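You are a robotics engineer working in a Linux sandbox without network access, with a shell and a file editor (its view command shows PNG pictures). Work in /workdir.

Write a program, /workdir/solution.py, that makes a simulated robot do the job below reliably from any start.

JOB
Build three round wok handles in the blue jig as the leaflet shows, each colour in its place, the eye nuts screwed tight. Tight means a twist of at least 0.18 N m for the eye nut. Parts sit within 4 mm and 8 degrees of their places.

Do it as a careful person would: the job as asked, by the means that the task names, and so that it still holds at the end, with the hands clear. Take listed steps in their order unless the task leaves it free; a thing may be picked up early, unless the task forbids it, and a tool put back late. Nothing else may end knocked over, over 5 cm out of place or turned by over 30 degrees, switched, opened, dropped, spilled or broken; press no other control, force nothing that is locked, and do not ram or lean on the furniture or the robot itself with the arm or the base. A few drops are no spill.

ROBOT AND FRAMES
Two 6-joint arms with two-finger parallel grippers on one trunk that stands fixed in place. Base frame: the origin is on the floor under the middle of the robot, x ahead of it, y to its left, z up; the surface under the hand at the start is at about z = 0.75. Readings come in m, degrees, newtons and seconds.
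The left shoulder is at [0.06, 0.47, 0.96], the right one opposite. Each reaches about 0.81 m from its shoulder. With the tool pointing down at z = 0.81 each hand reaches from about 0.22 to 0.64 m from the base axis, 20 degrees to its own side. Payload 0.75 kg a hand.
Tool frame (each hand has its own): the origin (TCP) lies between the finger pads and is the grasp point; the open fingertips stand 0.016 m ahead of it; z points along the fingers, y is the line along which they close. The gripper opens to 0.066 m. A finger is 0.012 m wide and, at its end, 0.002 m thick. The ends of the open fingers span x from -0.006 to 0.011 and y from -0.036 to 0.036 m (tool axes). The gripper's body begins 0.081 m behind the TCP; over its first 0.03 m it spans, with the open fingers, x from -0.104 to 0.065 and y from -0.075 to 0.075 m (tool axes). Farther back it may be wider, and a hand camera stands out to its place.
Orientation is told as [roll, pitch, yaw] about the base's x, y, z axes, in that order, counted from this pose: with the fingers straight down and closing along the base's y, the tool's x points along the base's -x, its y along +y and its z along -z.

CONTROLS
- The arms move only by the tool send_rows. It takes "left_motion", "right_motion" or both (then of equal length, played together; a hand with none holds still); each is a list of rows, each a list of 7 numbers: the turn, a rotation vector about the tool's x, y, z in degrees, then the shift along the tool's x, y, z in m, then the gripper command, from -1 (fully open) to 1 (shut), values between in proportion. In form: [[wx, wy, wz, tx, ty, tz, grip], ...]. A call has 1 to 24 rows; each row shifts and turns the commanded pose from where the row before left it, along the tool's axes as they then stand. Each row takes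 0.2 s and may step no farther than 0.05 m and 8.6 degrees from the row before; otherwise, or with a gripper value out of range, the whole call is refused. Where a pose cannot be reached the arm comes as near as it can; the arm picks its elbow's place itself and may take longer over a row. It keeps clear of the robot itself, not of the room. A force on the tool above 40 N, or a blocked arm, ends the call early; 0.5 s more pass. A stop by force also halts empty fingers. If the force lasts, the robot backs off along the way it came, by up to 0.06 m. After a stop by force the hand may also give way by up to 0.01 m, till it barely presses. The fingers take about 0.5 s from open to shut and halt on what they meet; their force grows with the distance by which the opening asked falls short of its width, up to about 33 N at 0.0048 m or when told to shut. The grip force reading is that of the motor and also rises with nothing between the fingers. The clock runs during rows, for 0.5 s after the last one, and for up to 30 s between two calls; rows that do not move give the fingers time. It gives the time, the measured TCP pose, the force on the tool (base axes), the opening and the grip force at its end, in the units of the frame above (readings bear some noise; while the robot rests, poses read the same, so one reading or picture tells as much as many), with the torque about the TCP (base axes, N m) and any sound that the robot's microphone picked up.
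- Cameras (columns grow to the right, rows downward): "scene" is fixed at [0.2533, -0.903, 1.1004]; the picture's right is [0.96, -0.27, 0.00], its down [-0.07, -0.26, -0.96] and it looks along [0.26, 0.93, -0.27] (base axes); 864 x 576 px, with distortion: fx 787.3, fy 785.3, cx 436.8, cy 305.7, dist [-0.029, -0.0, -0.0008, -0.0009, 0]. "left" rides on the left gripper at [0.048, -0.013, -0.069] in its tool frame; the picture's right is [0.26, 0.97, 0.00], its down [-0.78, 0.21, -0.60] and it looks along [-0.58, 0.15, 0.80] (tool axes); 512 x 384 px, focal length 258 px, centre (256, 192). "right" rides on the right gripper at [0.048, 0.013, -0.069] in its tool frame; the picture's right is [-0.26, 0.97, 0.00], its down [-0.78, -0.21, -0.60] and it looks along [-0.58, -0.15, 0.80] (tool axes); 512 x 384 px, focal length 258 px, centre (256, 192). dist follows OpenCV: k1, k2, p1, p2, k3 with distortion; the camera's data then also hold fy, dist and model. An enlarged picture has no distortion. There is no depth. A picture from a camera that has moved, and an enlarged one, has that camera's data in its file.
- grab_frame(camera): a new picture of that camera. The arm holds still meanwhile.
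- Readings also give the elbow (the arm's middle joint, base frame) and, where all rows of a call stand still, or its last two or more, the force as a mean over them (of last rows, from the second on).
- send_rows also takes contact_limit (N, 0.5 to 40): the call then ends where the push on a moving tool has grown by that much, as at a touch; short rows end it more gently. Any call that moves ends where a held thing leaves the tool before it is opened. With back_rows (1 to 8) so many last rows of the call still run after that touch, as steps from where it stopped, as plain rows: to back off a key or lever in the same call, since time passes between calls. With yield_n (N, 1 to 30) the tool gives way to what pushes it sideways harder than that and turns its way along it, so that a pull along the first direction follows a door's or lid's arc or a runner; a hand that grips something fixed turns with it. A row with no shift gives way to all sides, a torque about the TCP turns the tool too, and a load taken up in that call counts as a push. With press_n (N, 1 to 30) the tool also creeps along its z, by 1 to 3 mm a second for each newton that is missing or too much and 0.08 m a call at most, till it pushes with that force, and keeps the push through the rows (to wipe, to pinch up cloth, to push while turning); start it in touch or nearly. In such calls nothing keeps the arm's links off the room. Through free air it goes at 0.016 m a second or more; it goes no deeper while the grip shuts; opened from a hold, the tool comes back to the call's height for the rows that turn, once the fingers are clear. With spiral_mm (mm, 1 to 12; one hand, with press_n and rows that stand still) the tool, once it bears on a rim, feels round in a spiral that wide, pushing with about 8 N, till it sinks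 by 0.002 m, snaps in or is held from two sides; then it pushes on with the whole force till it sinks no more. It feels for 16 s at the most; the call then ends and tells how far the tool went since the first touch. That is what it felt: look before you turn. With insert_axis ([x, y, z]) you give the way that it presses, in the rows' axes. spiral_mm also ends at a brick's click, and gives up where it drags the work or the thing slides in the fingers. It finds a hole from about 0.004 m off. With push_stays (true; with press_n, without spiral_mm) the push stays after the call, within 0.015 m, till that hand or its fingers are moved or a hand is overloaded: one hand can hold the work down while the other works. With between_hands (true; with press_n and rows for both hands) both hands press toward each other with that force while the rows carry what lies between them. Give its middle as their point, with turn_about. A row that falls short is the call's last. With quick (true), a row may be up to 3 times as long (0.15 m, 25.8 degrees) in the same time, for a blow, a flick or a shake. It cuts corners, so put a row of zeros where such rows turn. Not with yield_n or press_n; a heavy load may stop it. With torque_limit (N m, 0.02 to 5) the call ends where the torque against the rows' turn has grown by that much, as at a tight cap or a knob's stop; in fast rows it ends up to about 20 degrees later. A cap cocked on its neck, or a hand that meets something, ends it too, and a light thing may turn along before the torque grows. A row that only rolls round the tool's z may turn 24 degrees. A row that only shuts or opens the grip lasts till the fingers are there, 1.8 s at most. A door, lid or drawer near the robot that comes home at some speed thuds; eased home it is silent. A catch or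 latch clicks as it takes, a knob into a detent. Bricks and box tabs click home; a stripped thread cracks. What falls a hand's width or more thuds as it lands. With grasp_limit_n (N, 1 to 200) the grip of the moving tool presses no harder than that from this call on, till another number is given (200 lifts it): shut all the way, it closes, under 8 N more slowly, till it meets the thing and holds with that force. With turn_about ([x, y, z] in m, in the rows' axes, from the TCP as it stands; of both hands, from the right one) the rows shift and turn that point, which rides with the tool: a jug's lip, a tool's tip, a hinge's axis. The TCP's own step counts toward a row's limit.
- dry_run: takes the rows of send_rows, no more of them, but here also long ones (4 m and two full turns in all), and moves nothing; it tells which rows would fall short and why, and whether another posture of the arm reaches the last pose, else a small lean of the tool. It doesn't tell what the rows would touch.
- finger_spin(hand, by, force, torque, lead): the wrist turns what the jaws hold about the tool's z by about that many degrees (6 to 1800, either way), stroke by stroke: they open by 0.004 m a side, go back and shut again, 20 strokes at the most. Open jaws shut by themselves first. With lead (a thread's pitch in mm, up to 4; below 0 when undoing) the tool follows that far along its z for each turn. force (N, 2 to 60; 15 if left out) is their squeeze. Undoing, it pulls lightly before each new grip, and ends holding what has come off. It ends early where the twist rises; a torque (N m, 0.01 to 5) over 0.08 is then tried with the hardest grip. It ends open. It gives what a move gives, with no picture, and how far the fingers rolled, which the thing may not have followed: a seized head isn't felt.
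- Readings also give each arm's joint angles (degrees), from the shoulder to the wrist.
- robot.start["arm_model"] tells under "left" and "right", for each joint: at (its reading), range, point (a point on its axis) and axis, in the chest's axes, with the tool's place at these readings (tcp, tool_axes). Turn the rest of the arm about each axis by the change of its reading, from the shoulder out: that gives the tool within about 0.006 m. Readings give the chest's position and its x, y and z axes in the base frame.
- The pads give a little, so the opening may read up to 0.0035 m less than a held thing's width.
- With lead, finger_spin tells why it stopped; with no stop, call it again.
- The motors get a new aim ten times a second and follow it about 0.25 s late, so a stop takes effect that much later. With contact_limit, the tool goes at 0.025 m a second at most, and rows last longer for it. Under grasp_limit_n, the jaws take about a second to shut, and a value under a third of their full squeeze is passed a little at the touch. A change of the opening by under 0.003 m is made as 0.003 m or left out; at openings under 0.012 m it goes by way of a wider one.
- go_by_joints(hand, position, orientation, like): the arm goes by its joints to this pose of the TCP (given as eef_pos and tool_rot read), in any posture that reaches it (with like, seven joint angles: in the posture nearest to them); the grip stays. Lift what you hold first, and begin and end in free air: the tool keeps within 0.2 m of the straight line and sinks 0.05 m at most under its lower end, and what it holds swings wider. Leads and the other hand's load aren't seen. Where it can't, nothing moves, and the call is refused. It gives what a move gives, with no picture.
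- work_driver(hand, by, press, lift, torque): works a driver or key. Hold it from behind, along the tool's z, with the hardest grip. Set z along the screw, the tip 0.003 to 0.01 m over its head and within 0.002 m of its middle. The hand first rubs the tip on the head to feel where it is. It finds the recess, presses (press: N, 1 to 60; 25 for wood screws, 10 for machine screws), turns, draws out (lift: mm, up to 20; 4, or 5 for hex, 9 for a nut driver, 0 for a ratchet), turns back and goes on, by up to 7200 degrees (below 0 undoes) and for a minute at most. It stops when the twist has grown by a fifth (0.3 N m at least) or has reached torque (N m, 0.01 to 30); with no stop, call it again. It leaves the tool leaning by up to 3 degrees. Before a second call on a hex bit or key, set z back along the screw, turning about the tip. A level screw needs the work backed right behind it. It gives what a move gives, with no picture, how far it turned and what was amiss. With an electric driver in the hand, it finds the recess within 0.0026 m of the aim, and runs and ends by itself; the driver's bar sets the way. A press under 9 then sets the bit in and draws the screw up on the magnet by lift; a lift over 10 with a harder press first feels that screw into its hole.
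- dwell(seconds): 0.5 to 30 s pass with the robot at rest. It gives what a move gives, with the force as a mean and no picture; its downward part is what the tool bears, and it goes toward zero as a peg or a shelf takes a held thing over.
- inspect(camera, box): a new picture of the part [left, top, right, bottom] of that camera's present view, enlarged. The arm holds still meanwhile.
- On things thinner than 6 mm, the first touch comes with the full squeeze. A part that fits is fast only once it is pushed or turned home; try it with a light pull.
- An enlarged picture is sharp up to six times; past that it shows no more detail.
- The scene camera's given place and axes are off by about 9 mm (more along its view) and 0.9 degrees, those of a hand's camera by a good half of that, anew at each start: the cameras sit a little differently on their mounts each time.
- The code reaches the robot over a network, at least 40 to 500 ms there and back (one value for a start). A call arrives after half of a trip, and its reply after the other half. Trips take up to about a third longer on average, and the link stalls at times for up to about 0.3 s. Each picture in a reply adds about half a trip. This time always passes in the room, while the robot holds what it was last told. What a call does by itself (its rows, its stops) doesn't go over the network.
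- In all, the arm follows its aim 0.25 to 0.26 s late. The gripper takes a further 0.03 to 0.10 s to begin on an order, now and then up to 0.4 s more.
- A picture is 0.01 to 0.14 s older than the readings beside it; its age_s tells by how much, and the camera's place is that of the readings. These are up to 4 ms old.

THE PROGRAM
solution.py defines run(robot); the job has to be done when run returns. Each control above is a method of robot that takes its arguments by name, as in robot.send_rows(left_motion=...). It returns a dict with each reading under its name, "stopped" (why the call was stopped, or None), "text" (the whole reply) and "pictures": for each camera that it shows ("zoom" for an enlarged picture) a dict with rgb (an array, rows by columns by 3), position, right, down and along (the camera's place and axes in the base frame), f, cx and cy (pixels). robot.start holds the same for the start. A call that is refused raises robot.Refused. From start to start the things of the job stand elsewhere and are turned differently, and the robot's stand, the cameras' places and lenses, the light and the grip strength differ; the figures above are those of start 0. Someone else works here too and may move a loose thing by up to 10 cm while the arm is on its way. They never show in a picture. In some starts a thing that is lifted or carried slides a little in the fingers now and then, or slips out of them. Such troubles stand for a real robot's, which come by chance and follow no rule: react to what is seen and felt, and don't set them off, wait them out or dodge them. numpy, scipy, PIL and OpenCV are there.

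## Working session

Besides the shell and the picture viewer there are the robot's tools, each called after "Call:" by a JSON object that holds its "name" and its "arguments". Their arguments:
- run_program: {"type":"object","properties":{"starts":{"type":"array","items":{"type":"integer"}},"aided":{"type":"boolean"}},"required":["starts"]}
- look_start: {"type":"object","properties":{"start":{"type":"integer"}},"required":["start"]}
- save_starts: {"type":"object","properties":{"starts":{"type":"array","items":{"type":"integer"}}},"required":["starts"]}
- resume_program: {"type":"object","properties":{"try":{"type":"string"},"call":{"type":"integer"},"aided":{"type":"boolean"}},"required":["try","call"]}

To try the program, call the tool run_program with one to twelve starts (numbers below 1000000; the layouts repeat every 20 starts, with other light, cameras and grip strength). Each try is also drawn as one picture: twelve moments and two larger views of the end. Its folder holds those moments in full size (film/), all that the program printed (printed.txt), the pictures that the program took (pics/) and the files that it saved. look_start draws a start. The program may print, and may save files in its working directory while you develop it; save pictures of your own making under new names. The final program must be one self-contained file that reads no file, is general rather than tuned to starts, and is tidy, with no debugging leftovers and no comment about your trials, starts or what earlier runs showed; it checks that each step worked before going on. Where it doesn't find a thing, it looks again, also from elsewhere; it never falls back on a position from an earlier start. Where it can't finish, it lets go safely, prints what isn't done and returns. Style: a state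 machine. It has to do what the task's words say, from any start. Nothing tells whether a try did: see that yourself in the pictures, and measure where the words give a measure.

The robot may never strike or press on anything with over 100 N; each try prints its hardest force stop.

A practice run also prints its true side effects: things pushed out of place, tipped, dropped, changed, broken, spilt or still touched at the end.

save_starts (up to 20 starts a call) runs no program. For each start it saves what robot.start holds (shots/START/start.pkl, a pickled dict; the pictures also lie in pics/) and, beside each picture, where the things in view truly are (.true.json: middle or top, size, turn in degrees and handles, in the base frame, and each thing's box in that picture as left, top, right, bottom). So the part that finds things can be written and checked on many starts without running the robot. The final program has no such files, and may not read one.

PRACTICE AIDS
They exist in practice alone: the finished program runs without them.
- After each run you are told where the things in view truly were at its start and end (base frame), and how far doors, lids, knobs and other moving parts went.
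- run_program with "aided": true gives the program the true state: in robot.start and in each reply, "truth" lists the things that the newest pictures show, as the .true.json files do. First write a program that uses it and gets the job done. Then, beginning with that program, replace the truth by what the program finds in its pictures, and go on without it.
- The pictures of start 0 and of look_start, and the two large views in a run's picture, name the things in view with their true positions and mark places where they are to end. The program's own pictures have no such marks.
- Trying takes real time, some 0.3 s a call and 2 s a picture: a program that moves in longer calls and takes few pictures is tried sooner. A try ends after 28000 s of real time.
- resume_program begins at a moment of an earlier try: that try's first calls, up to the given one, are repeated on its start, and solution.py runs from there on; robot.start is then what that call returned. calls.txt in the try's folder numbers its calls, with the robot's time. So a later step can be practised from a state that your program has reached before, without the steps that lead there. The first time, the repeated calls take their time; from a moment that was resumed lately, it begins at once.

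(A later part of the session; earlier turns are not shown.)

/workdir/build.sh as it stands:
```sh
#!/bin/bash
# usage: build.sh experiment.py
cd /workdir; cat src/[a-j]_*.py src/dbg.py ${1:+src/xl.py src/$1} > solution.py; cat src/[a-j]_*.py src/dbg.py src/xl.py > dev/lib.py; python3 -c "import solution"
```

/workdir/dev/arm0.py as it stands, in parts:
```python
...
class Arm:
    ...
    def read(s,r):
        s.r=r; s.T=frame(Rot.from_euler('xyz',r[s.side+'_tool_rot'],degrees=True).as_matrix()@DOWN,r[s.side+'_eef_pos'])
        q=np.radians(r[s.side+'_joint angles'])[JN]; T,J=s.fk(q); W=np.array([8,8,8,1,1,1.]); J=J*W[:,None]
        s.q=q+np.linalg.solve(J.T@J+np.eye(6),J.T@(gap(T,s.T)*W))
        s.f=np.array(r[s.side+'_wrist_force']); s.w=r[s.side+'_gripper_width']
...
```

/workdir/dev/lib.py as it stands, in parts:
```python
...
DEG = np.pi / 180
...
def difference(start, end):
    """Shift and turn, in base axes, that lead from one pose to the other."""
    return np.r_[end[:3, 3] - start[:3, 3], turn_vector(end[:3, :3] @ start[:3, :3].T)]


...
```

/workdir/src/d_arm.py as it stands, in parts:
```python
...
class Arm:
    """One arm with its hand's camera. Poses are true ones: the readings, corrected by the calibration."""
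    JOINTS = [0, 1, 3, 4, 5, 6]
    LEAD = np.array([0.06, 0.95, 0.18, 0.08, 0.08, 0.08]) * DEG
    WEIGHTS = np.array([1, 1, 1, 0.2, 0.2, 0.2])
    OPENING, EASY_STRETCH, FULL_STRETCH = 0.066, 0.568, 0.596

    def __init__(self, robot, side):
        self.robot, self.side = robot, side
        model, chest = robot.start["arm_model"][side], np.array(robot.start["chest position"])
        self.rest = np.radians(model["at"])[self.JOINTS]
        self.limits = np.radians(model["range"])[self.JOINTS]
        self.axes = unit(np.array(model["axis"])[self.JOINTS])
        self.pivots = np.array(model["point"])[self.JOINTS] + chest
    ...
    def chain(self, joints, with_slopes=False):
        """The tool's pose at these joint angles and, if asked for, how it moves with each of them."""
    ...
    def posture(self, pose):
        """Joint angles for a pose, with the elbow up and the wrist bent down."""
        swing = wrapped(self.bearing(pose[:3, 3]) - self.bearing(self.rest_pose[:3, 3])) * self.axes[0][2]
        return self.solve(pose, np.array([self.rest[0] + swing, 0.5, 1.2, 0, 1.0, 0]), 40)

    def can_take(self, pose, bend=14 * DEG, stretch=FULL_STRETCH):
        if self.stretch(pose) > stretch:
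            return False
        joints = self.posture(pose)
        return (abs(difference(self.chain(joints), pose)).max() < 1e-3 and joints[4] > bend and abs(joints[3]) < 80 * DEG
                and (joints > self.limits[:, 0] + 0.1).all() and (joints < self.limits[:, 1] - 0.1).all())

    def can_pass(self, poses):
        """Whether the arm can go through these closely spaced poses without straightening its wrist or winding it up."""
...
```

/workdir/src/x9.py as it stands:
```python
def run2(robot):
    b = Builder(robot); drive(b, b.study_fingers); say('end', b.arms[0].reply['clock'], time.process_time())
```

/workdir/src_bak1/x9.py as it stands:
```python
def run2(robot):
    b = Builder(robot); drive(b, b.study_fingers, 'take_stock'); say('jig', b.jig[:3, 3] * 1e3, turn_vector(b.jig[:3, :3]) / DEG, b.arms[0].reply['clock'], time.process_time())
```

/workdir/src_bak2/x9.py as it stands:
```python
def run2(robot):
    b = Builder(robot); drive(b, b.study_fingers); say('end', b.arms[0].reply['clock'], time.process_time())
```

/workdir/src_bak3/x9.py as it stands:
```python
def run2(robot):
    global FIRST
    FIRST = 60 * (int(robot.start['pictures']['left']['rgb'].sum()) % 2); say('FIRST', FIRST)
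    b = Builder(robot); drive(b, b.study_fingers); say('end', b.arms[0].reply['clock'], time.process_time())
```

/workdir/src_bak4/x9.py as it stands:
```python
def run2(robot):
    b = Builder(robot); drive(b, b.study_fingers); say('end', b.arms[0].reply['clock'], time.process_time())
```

```bash
cd /workdir && sed -n 261,510p src/i_job.py
```

```text
                return self.insert if alike(seen, now, 8 * MM, 4 * DEG) else self.align
            slant = (arm.chain(arm.dipped(self.HOVER) + arm.offsets) @ load - now)[:3, 3]
            arm.go(upright(entry - slant, yaw) @ inverse(load))
            self.check_hold()
        return self.align

    def insert(self):
        _, arm, part, grip, target, place = self.move
        entry = self.entry(part.kind, place)
        entered = arm.sink(self.holding(frame(entry, part.pose[:3, :3]))[2, 3] - 9 * MM)
        self.check_hold()
        say('  entered', entered, '%.1f' % ((part.foot[2] - entry[2]) * 1e3), tr(self.robot, part.kind.name, entry))
        if part.kind is NUTS:
            watcher = next(post for post in self.eyes[::-1] if post.arm is not arm)
            entered = 1.5 * MM < self.nut_depth(self.watch(watcher, entry), part.pose) < 6 * MM
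        if not entered:
            self.misses += 1
            arm.dip(part.foot[2] - entry[2] - self.HOVER)
            return self.post_watcher
        if part.kind is NUTS:
            return self.start_thread
        depth = descent(arm, Hand(arm, grip.opening), arm.pose, self.obstacles(part), part.foot[2] - target[2, 3] - 2 * MM, 2 * MM)
        say('  deeper %.0f fall %.0f' % (depth * 1e3, (part.foot[2] - depth - target[2, 3]) * 1e3))
        if depth:
            arm.go(moved(arm.pose, -UP * depth), pace=0.008)
        part.pose, part.place = upright(target[:3, 3], yaw_of(self.jig)), place
        self.let_go(grip.opening)
        return self.verify

    def views_of_seat(self):
        """Pictures of the move's place by the other hand, from one side after another."""
        watcher, point = self.other(self.move.arm), self.move.part.middle
        if level_distance(watcher.pose[:3, 3], point) < 0.3 and self.move.part.kind is not NUTS:
            yield self.watch(Post(0, watcher, watcher.pose), point)
        for post in self.posts(watcher, point, 28 * DEG)[:3]:
            yield self.watch(post, point)

    def verify(self):
        """Looks whether the part has come down on its seat."""
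        part = self.move.part
        for view in self.views_of_seat():
            pose, support = sighting(view, part.kind.shape, part.pose, 6 * MM, 1 * DEG)
            note(view, [(part.kind.shape, pose)])
            say('  verify', (pose - part.pose)[:3, 3] * 1e3, '%.2f' % support, tr(self.robot, part.kind.name, part.foot))
            if support > 0.42 and abs(pose - part.pose)[2, 3] < 3.5 * MM:
                print("The %s is at place %d." % (part, part.place + 1))
                return self.plan
        self.lose_track(part, "is not on its seat")

    # ---- screwing a nut down

    def nut_depth(self, view, guess):
        """How far a view from the side shows the nut to be down over the rod's tip; zero if it is not on it."""
        entry = self.entry(NUTS, self.move.place)
        nut, nut_support = spun_sighting(view, NUT, guess, 7 * MM, [0, 12, -12] + list(range(30, 160, 20)))
        view.leave_out(apply(nut, NUT.skin))
        crown, crown_support = sighting(view, CROWN, frame(entry), 6 * MM, 1 * DEG)
        note(view, [(NUT, nut), (CROWN, crown)])
        sight = unit(entry - view.camera[:3, 3])
        sideways = unit(np.cross(UP, sight))
        aside, depth = np.array([sideways, np.cross(sight, sideways) / np.hypot(*sight[:2])]) @ (crown - nut)[:3, 3]
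        say('  on tip: aside %.1f sunk %.1f' % (aside * 1e3, depth * 1e3), '%.2f %.2f' % (nut_support, crown_support))
        return depth * (abs(aside) < 2 * MM and min(nut_support, crown_support) > 0.3)

    def start_thread(self):
        _, arm, part, _, _, place = self.move
        self.park(self.other(arm))
        arm.relax()
        part.place, self.in_hand = place, None
        return self.screw

    def nut_foot(self):
        """Where the strokes so far should have brought the nut's foot."""
        return self.entry(NUTS, self.move.place) - UP * min(3.5 + self.strokes / 2, 9) * MM

    def round_ring(self, axes=None):
        """The tool's pose that has the top of the nut's ring between the pads: with these axes, or at the start of a stroke."""
        axes = (self.move.target @ self.move.grip.pose)[:3, :3] if axes is None else axes
        return frame(self.nut_foot() + self.bias + UP * (NUT.eye_height + NUT.ring - 1.5 * MM), axes)

    def screw(self):
        """Drives the nut on to the end of a half turn. The fingers barely hold its ring, so that a leaning hand does not drag it."""
        arm = self.move.arm
        arm.set_jaws(self.SLOT)
        stopped = arm.roll(np.pi - arm.rolled(self.round_ring()), torque_limit=0.12)
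        say('  stroke', self.strokes, '%.0f %.2f' % (arm.rolled(self.round_ring()) / DEG, arm.twist()), arm.width, (arm.pose - self.round_ring())[:3, 3] * 1e3)
        self.snug = bool(stopped) or arm.twist() > 0.22 or self.strokes > 12
        return self.wind_back

    def wind_back(self):
        """Opens the jaws, turns back, and looks whether the nut has followed the fingers."""
        _, arm, part, _, _, _ = self.move
        self.strokes, expected = self.strokes + 1, jaw_heading(arm.pose) + 5 * DEG
        if self.strokes > self.MOST_STROKES:
            raise Trouble("the %s does not get tight" % part)
        arm.set_jaws(self.ROUND_RING)
        arm.roll(-arm.rolled(self.round_ring()))
        arm.settle(self.round_ring(), 2 * MM, 2.5 * MM)
        guess = upright(self.nut_foot() + self.bias, expected)
        view = arm.look(apply(guess, UP * 15 * MM), 2)
        pose, support = spun_sighting(view, NUT, guess, 5 * MM, range(0, 180, 15))
        note(view, [(NUT, pose)])
        say('  wound back: lag %.0f phase %.0f %.2f' % (wrapped(yaw_of(pose) - expected, np.pi) / DEG, roll_into_plane(arm.pose, yaw_of(pose)) / DEG, support), (pose - guess)[:3, 3] * 1e3)
        if support < 0.3:
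            raise Trouble("the %s is not between the fingers" % part)
        part.pose = upright(self.nut_foot(), yaw_of(pose))
        if self.snug or abs(wrapped(part.yaw - expected, np.pi)) > 25 * DEG:
            return self.face_ring
        if abs(phase := roll_into_plane(arm.pose, part.yaw)) > 15 * DEG:
            arm.roll(phase)
        return self.screw

    def face_ring(self):
        """Leans the hand as nearly in the ring's plane as it can, where a hard grip is true, and takes the ring."""
        _, arm, part, _, _, _ = self.move
        hand, obstacles, options = Hand(arm, self.ROUND_RING), self.obstacles(part), [(np.inf, arm.pose)]
        most = np.arccos(-self.round_ring()[2, 2]) + 9 * DEG
        for swing, lean in product(np.arange(-60, 61, 10) * DEG, np.arange(4 * DEG, most, 4 * DEG)):
            pose = self.round_ring(hand_axes(arm.bearing(part.foot) + swing, lean))
            pose = pose @ upright((0, 0, 0), wrapped(roll_into_plane(pose, part.yaw), np.pi))
            askew = abs((pose @ upright((0, 0, 0), 10 * DEG))[2, 1])
            options.append((0.3 * strain(arm, hand, [pose], obstacles) + (askew / (6 * DEG)) ** 2 + lean, pose))
        goal = min(options, key=lambda option: option[0])[1]
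        say('  face: lean %.0f askew %.0f stretch %.3f' % (np.arccos(-goal[2, 2]) / DEG, goal[2, 1] / DEG, arm.stretch(goal)))
        arm.go(goal, pace=0.02)
        arm.settle(goal, 1.5 * MM, 2 * MM)
        arm.shut()
        return self.tighten

    def tighten(self):
        """Turns the nut on in small steps till the twist is there. It counts only while the grip is still true to the ring."""
        _, arm, part, _, target, _ = self.move
        for step in range(12):
            arm.roll(4 * DEG)
            say('    step', '%.0f %.2f' % (jaw_heading(arm.pose) / DEG, arm.twist()), arm.width, (arm.pose - self.round_ring())[:3, 3] * 1e3)
            if arm.twist() > self.TIGHT:
                break
        part.pose = upright(target[:3, 3], jaw_heading(arm.pose))
        self.snug, self.twisted = arm.twist() > 0.2, step < 4
        return self.leave_nut if self.twisted else self.wind_back

    def leave_nut(self):
        self.let_go(self.ROUND_RING)
        self.move.arm.unwind()
        return self.verify_nut

    def verify_nut(self):
        """Looks from the side whether the nut is on its rod, and whether it is all the way down."""
        _, _, part, _, _, place = self.move
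        deepest = 0
        for view in self.views_of_seat():
            deepest = max(deepest, self.nut_depth(view, part.pose))
            if self.twisted and deepest > 7.5 * MM:
                print("The %s at place %d is tight." % (part, place + 1))
                self.tight.add(place)
                return self.plan
            if not self.twisted and deepest > 1.5 * MM:
                break
        if deepest < 1.5 * MM:
            self.lose_track(part, "is not on its rod")
        return self.return_to_nut if self.strokes < self.MOST_STROKES else self.plan

    def return_to_nut(self):
        arm, self.snug, self.twisted = self.move.arm, False, False
        self.park(self.other(arm))
        self.travel(arm, backed_off(self.round_ring(), STAND_OFF))
        arm.go(self.round_ring(), pace=0.02)
        return self.wind_back

    # ---- troubles and the end

    def recover(self):
        """Chooses the way on after a trouble."""
        _, arm, part, _, target, place = self.move
        if self.jig is None:
            return self.study_fingers
        if part is None:
            return self.search_everywhere
        if arm is None:
            return self.search_nearby
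        if self.in_hand is not None:
            return self.put_aside
        if place is not None and part.place is None and level_distance(part.foot, target[:3, 3]) < 0.025:
            part.pose, part.place = upright(target[:3, 3], yaw_of(self.jig)), place
        if part.place is not None and part.kind is NUTS:
            return self.leave_nut
        arm.set_jaws(arm.width + 12 * MM)
        self.park(arm)
        return self.search_nearby if part.place is None else self.verify

    def put_aside(self):
        """Chooses where to stand the held part as it now sits in the fingers, so that it can be taken anew."""
        _, arm, part, grip, _, _ = self.move
        self.park(self.other(arm))
        grip = grip._replace(pose=inverse(self.in_hand))
        move = self.put_down(arm, part, grip, self.standing_room(arm, part))
        if move.cost == np.inf and part.kind.repose:
            move = self.put_down(arm, part, grip, self.lying_room(arm, part))
        if move.cost == np.inf:
            raise Trouble("there is no way to put the %s down" % part)
        self.move = move
        return self.carry

    def search_nearby(self):
        part, spot = self.move.part, np.r_[self.move.part.middle[:2], TABLE]
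        part.pose, part.place, self.move, self.views = None, None, NO_MOVE, []
        for arm in (self.other(self.nearest(spot)), self.nearest(spot)):
            self.park(self.other(arm))
            for swing, ahead in ((-35, 0.05), (0, -0.06), (35, 0.05)):
                self.glance(arm, spot + heading(arm.bearing(spot)) * ahead, swing * DEG, -10 * DEG, 0.3)
        find_parts(self.views, self.parts, self.tiles(spot, 0.15), fallen_too=True)
        note(self.views[-1], [])
        say('  truth', tr(self.robot, part.kind.name, spot))
        return self.plan

    def search_everywhere(self):
        """Looks over the whole bench; from the second time on, all loose parts are told apart anew."""
        self.searches, self.move, self.views = self.searches + 1, NO_MOVE, []
        if self.searches > self.MOST_SEARCHES:
            return self.clear_hands
        self.look_around()
        for part in self.parts:
            if self.searches > 1 and part.place is None:
                part.pose = None
        return self.take_stock

    def clear_hands(self):
        """Lowers a part that is still held till it rests on something, opens the jaws and takes both hands away."""
        _, arm, part, _, _, _ = self.move
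        if self.in_hand is not None:
            arm.sink(arm.pose[2, 3] + TABLE - apply(arm.pose @ self.in_hand, part.kind.shape.skin)[:, 2].min(), 4 * MM)
        if arm is not None:
            self.let_go(arm.width + 12 * MM)
        for arm in self.arms:
            self.park(arm)
        return self.report

    def report(self):
        undone = ["%s at place %d" % (kind.name, place + 1) for kind in LEAFLET for place in range(3)
                  if not self.seated(kind, place) or kind is NUTS and place not in self.tight]
        print("Not done: %s." % ", ".join(undone) if undone else "The three handles are built.")
        return None


def run(robot):
    Builder(robot).work()
```

```bash
cd /workdir && cat dev/t19.py && cat dev/off.py && cat dev/t43.py && cat last.sh && cat src/x12.py && ls dev runs | head -100
```

```text
from off import *
lib.say=lambda *a:None
for st in sys.argv[1:]:
    b=from_truth2(Fake(pickle.load(open(f'/workdir/shots/{st}/start.pkl','rb'))),st); out=[]; t=time.time()
    for k in range(40):
        try:
            if b.plan()==b.clear_hands: break
        except Trouble as e: out.append(str(e)+str([(p.foot,round(p.yaw/DEG)) for p in b.parts if p.place is None and p.kind.name in str(e)])); break
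        m=b.move; tool=m.part.pose@m.grip.pose; out.append('%s:%s>%s l%.0f c%.0f'%(m.arm.side[0],m.part.kind.name.split()[1],m.place,np.arccos(-tool[2,2])/DEG,m.cost))
        m.part.pose,m.part.place=m.target,m.place
    print('start',st,len(out),' | '.join(o for o in out if not o.endswith(('c0','c1','c2','c3'))),'%.0fs'%(time.time()-t),flush=True)
import os; os.environ['OMP_NUM_THREADS']=os.environ['OPENBLAS_NUM_THREADS']='1'
import sys; sys.path.insert(0,'/workdir/dev'); sys.path.insert(0,'/workdir')
import lib; from lib import *; import json, glob; from mont import mont
lib.RECORD=False
class Fake:
    def __init__(s,start): s.start=start
def load(run):
    run=glob.glob(f'/workdir/runs/{run}*')[0]; D=pickle.load(open(run+'/log.pkl','rb')); r=Fake(D['start']); arms=[Arm(r,s) for s in ('left','right')]
    return D['log'],arms,run
def mk(l,arms,adopt=False,mask=True):
    a=arms[l['side']=='right']
    if adopt: a.offsets,a.mount=l['offsets'],l['mount']
    v=View({**l['pic'],'rgb':cv2.imdecode(l['pic']['rgb'],1)},a,l['joints'],l['width']); v.n=l['n']
    if mask: v.leave_out_fingers(a.chain(v.joints+a.offsets),v.width)
    return v
def truth(st):
    T={}
    for f in glob.glob(f'/workdir/shots/{st%20}/pics/*.true.json'):
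        for t in json.load(open(f))['things']: T[t['name'],tuple(t['centre'])]=t
    return list(T.values())
def survey(run):
    log,arms,d=load(run); S=pickle.load(open(d+'/states.pkl','rb')); k=[k for k in S if S[k]['state'] in ('take_stock','approach')][0]
    b,_=restore(Fake(pickle.load(open(d+'/log.pkl','rb'))['start']),run,k)
    b.views=[mk(l,b.arms) for l in log if l['kind']=='pic' and 17<l['n']<=k]
    T={}
    for l in log:
        if l['kind']=='call':
            for t in l['r'].get('truth') or []: T[t['name'],tuple(t['centre'])]=t
    return b,list(T.values())
from off import *
import lib; lib.say=lambda *a:None
def st(run,k):
    d=glob.glob(f'/workdir/runs/{run}*')[0]; D=pickle.load(open(d+'/log.pkl','rb')); return restore(Fake(D['start']),run,k)[0]
def show(m): 
    if m.arm is None: return 'none'
    tool=m.part.pose@m.grip.pose; return '%s %s>%s %s l%.0f az%.0f s%.3f g%.0f c%.0f'%(m.arm.side,m.part,m.place,m.target[:2,3],np.arccos(-tool[2,2])/DEG,jaw_heading(tool)/DEG,m.arm.stretch(tool),m.grip.girth*1e3,m.cost)
def rest(b,n):
    for k in range(n):
        t=time.time()
        try:
            if b.plan()==b.clear_hands: break
        except Trouble as e: print(e); break
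        m=b.move; print(show(m),'%.0fs'%(time.time()-t)); m.part.pose,m.part.place=m.target,m.place
if __name__=='__main__':
    b=st('026_start40',442); m=b.move; print(len(route(m.arm,b.hand(m.arm),backed_off(m.part.pose@m.grip.pose,.05),b.surroundings(m.arm))))
    rest(st('026_start50',112),3); print(); rest(st('026_start50',529),3); print(); rest(st('026_start51',852),4)
#!/bin/bash
cd /workdir; d=$(ls -d runs/* | tail -1); echo $d; cat $d/out.txt; tail -5 $d/printed.txt; ls $d/*.jpg >/dev/null 2>&1 && python3 mont.py v/a.png ${1:-4} ${2:-480} $(ls $d/*.jpg | tail -${3:-16})
def run2(robot):
    b, state = restore(robot, '024_start22', 702); arm = b.move.arm
    b.start_thread()
    for k, w in enumerate((5.5, 5.5, 4.5, 4.5, 6.5, 6.5, 3, 3, 5.5, 4.5)):
        arm.set_jaws(w * MM); p0 = arm.pose; T = []
        for i in range(4):
            arm.roll((i + 1) * np.pi / 4 - arm.rolled(b.stroke_start)); T.append((arm.twist(), arm.width * 1e3, np.linalg.norm((arm.pose - p0)[:3, 3]) * 1e3))
        say('slot', w, *np.array(T).T); b.strokes += 1; b.wind_back()
    drive(b, b.screw); say('end', b.arms[0].reply['clock'], time.process_time())
dev:
appr.pkl
appr2.pkl
arm0.py
ba0.py
ba1.py
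base.py
cal0.pkl
cal1.pkl
cal1.py
cal2.py
cal3.pkl
fing.py
geo0.py
inhand.pkl
jigs.pkl
jigs.py
kin0.py
lib.py
log4.pkl
meta4.pkl
off.py
state1.pkl
state3.pkl
stock0.pkl
stock10.pkl
stock12.pkl
stock13.pkl
stock2.pkl
stock4.pkl
stock5.pkl
stock6.pkl
stock8.pkl
stock9.pkl
t1.py
t10.py
t11.py
t12.py
t13.py
t14.py
t15.py
t16.py
t17.py
t18.py
t19.py
t2.py
t20.py
t21.py
t22.py
t22b.py
t23.py
t24.py
t25.py
t26.py
t27.py
t28.py
t29.py
t3.py
t30.py
t31.py
t32.py
t33.py
t34.py
t35.py
t36.py
t37.py
t38.py
t39.py
t4.py
t40.py
t41.py
t42.py
t43.py
t44.py
t45.py
t5.py
t6.py
t7.py
t8.py
t9.py
vis0.py

runs:
002_start0
003_start0
004_start0
005_start0
005_start1
005_start3
006_start0
007_start1
007_start3
008_start3
009_start3
010_start3
011_start3
012_start3
013_start3
014_start3
015_start3
```

```bash
cd /workdir && python3 - <<'E'
import re
p='src/d_arm.py'; s=open(p).read()
old="""        joints = self.posture(pose)
        return (abs(difference(self.chain(joints), pose)).max() < 1e-3 and joints[4] > bend and abs(joints[3]) < 80 * DEG
                and (joints > self.limits[:, 0] + 0.1).all() and (joints < self.limits[:, 1] - 0.1).all())
"""
new="""        joints = self.posture(pose)
        play = np.minimum(joints - self.offsets - self.limits[:, 0], self.limits[:, 1] + self.offsets - joints)
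        return (abs(difference(self.chain(joints), pose)).max() < 1e-3 and joints[4] > bend and abs(joints[3]) < 80 * DEG
                and (play > self.LEAST_PLAY).all())
"""
assert old in s; s=s.replace(old,new)
s=s.replace("""    WEIGHTS = np.array([1, 1, 1, 0.2, 0.2, 0.2])
""","""    LEAST_PLAY = np.array([6, 2, 6, 6, 6, 6]) * DEG
    WEIGHTS = np.array([1, 1, 1, 0.2, 0.2, 0.2])
""")
open(p,'w').write(s)
E
./build.sh x9.py; cd dev; (python3 t19.py 0 2 4 5 6 > /tmp/a.txt 2>&1 &  python3 t19.py 8 9 10 12 13 > /tmp/b.txt 2>&1; wait); cat /tmp/a.txt /tmp/b.txt; python3 t43.py
```

```text
start 0 22 l:rod>1 l38 c10 | l:guard>None l22 c8 | l:guard>1 l38 c5 | r:grip>2 l46 c4 | r:grip>0 l46 c7 | l:band>None l22 c8 | l:band>1 l38 c4 | r:end>0 l46 c6 | r:nut>1 l28 c4 | r:nut>None l8 c13 72s
start 2 22 l:rod>1 l38 c10 | l:guard>None l22 c8 | l:guard>1 l38 c4 | l:guard>0 l38 c10 | r:grip>0 l46 c7 | l:band>None l22 c8 | r:end>0 l46 c6 | r:nut>1 l28 c7 | r:nut>None l8 c14 84s
start 4 24 l:rod>1 l38 c10 | l:guard>None l22 c8 | l:guard>1 l38 c5 | r:grip>0 l46 c6 | l:band>None l18 c8 | r:end>0 l42 c5 | r:nut>1 l28 c5 | r:nut>None l8 c13 81s
start 5 21 l:rod>1 l38 c10 | l:guard>1 l38 c4 | r:grip>0 l42 c5 | l:band>None l22 c8 | l:band>1 l38 c4 | r:end>0 l42 c4 | r:nut>1 l28 c5 | r:nut>None l8 c13 53s
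start 6 22 l:band>None l30 c8 | l:rod>1 l34 c10 | l:guard>1 l38 c4 | r:grip>0 l50 c7 | l:band>None l22 c8 | r:end>0 l46 c6 | r:nut>1 l28 c8 | r:nut>None l8 c14 62s
start 8 23 l:rod>1 l38 c10 | l:guard>None l22 c8 | l:guard>1 l42 c6 | l:guard>0 l46 c12 | r:grip>0 l50 c8 | l:band>None l22 c8 | l:band>1 l38 c5 | r:end>0 l46 c6 | r:nut>1 l28 c5 | r:nut>None l8 c13 97s
start 9 22 l:rod>1 l38 c10 | l:guard>None l22 c8 | l:guard>1 l42 c5 | l:guard>0 l34 c8 | r:grip>0 l46 c6 | l:band>None l22 c8 | l:band>1 l38 c4 | r:end>0 l42 c5 | r:nut>1 l28 c5 | r:nut>None l8 c13 83s
start 10 23 l:guard>None l30 c5 | l:rod>1 l38 c10 | l:guard>1 l38 c4 | r:grip>0 l42 c6 | l:band>None l22 c8 | r:end>0 l42 c5 | r:nut>1 l28 c5 | r:nut>None l8 c12 56s
start 12 24 r:band>None l30 c9 | l:rod>0 l38 c10 | l:rod>0 l38 c10 | l:guard>None l22 c8 | l:guard>None l22 c9 | r:grip>2 l42 c4 | l:band>None l22 c8 | r:nut>0 l24 c5 105s
start 13 24 l:rod>1 l38 c10 | l:guard>None l22 c8 | l:guard>1 l42 c5 | r:grip>0 l42 c6 | l:band>None l22 c8 | l:band>1 l38 c4 | r:end>0 l42 c4 | r:nut>1 l28 c5 | r:nut>None l8 c14 70s
3
left steel socket rod>1 [ 0.49 -0.03] l38 az-34 s0.476 g6 c10 16s
right steel socket rod>2 [ 0.49 -0.12] l26 az45 s0.534 g6 c0 5s
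left steel socket rod>1 [ 0.49 -0.03] l38 az-39 s0.497 g6 c1 1s

the beech grip end is out of both hands' reach

right chrome eye nut>None [0.35 0.  ] l24 az2 s0.465 g29 c20 4s
left chrome eye nut>0 [0.5  0.06] l24 az-90 s0.485 g5 c2 0s
```

```bash
cd /workdir && ./build.sh x9.py && cp -r src src_bak5
```

```text
(no output)
```

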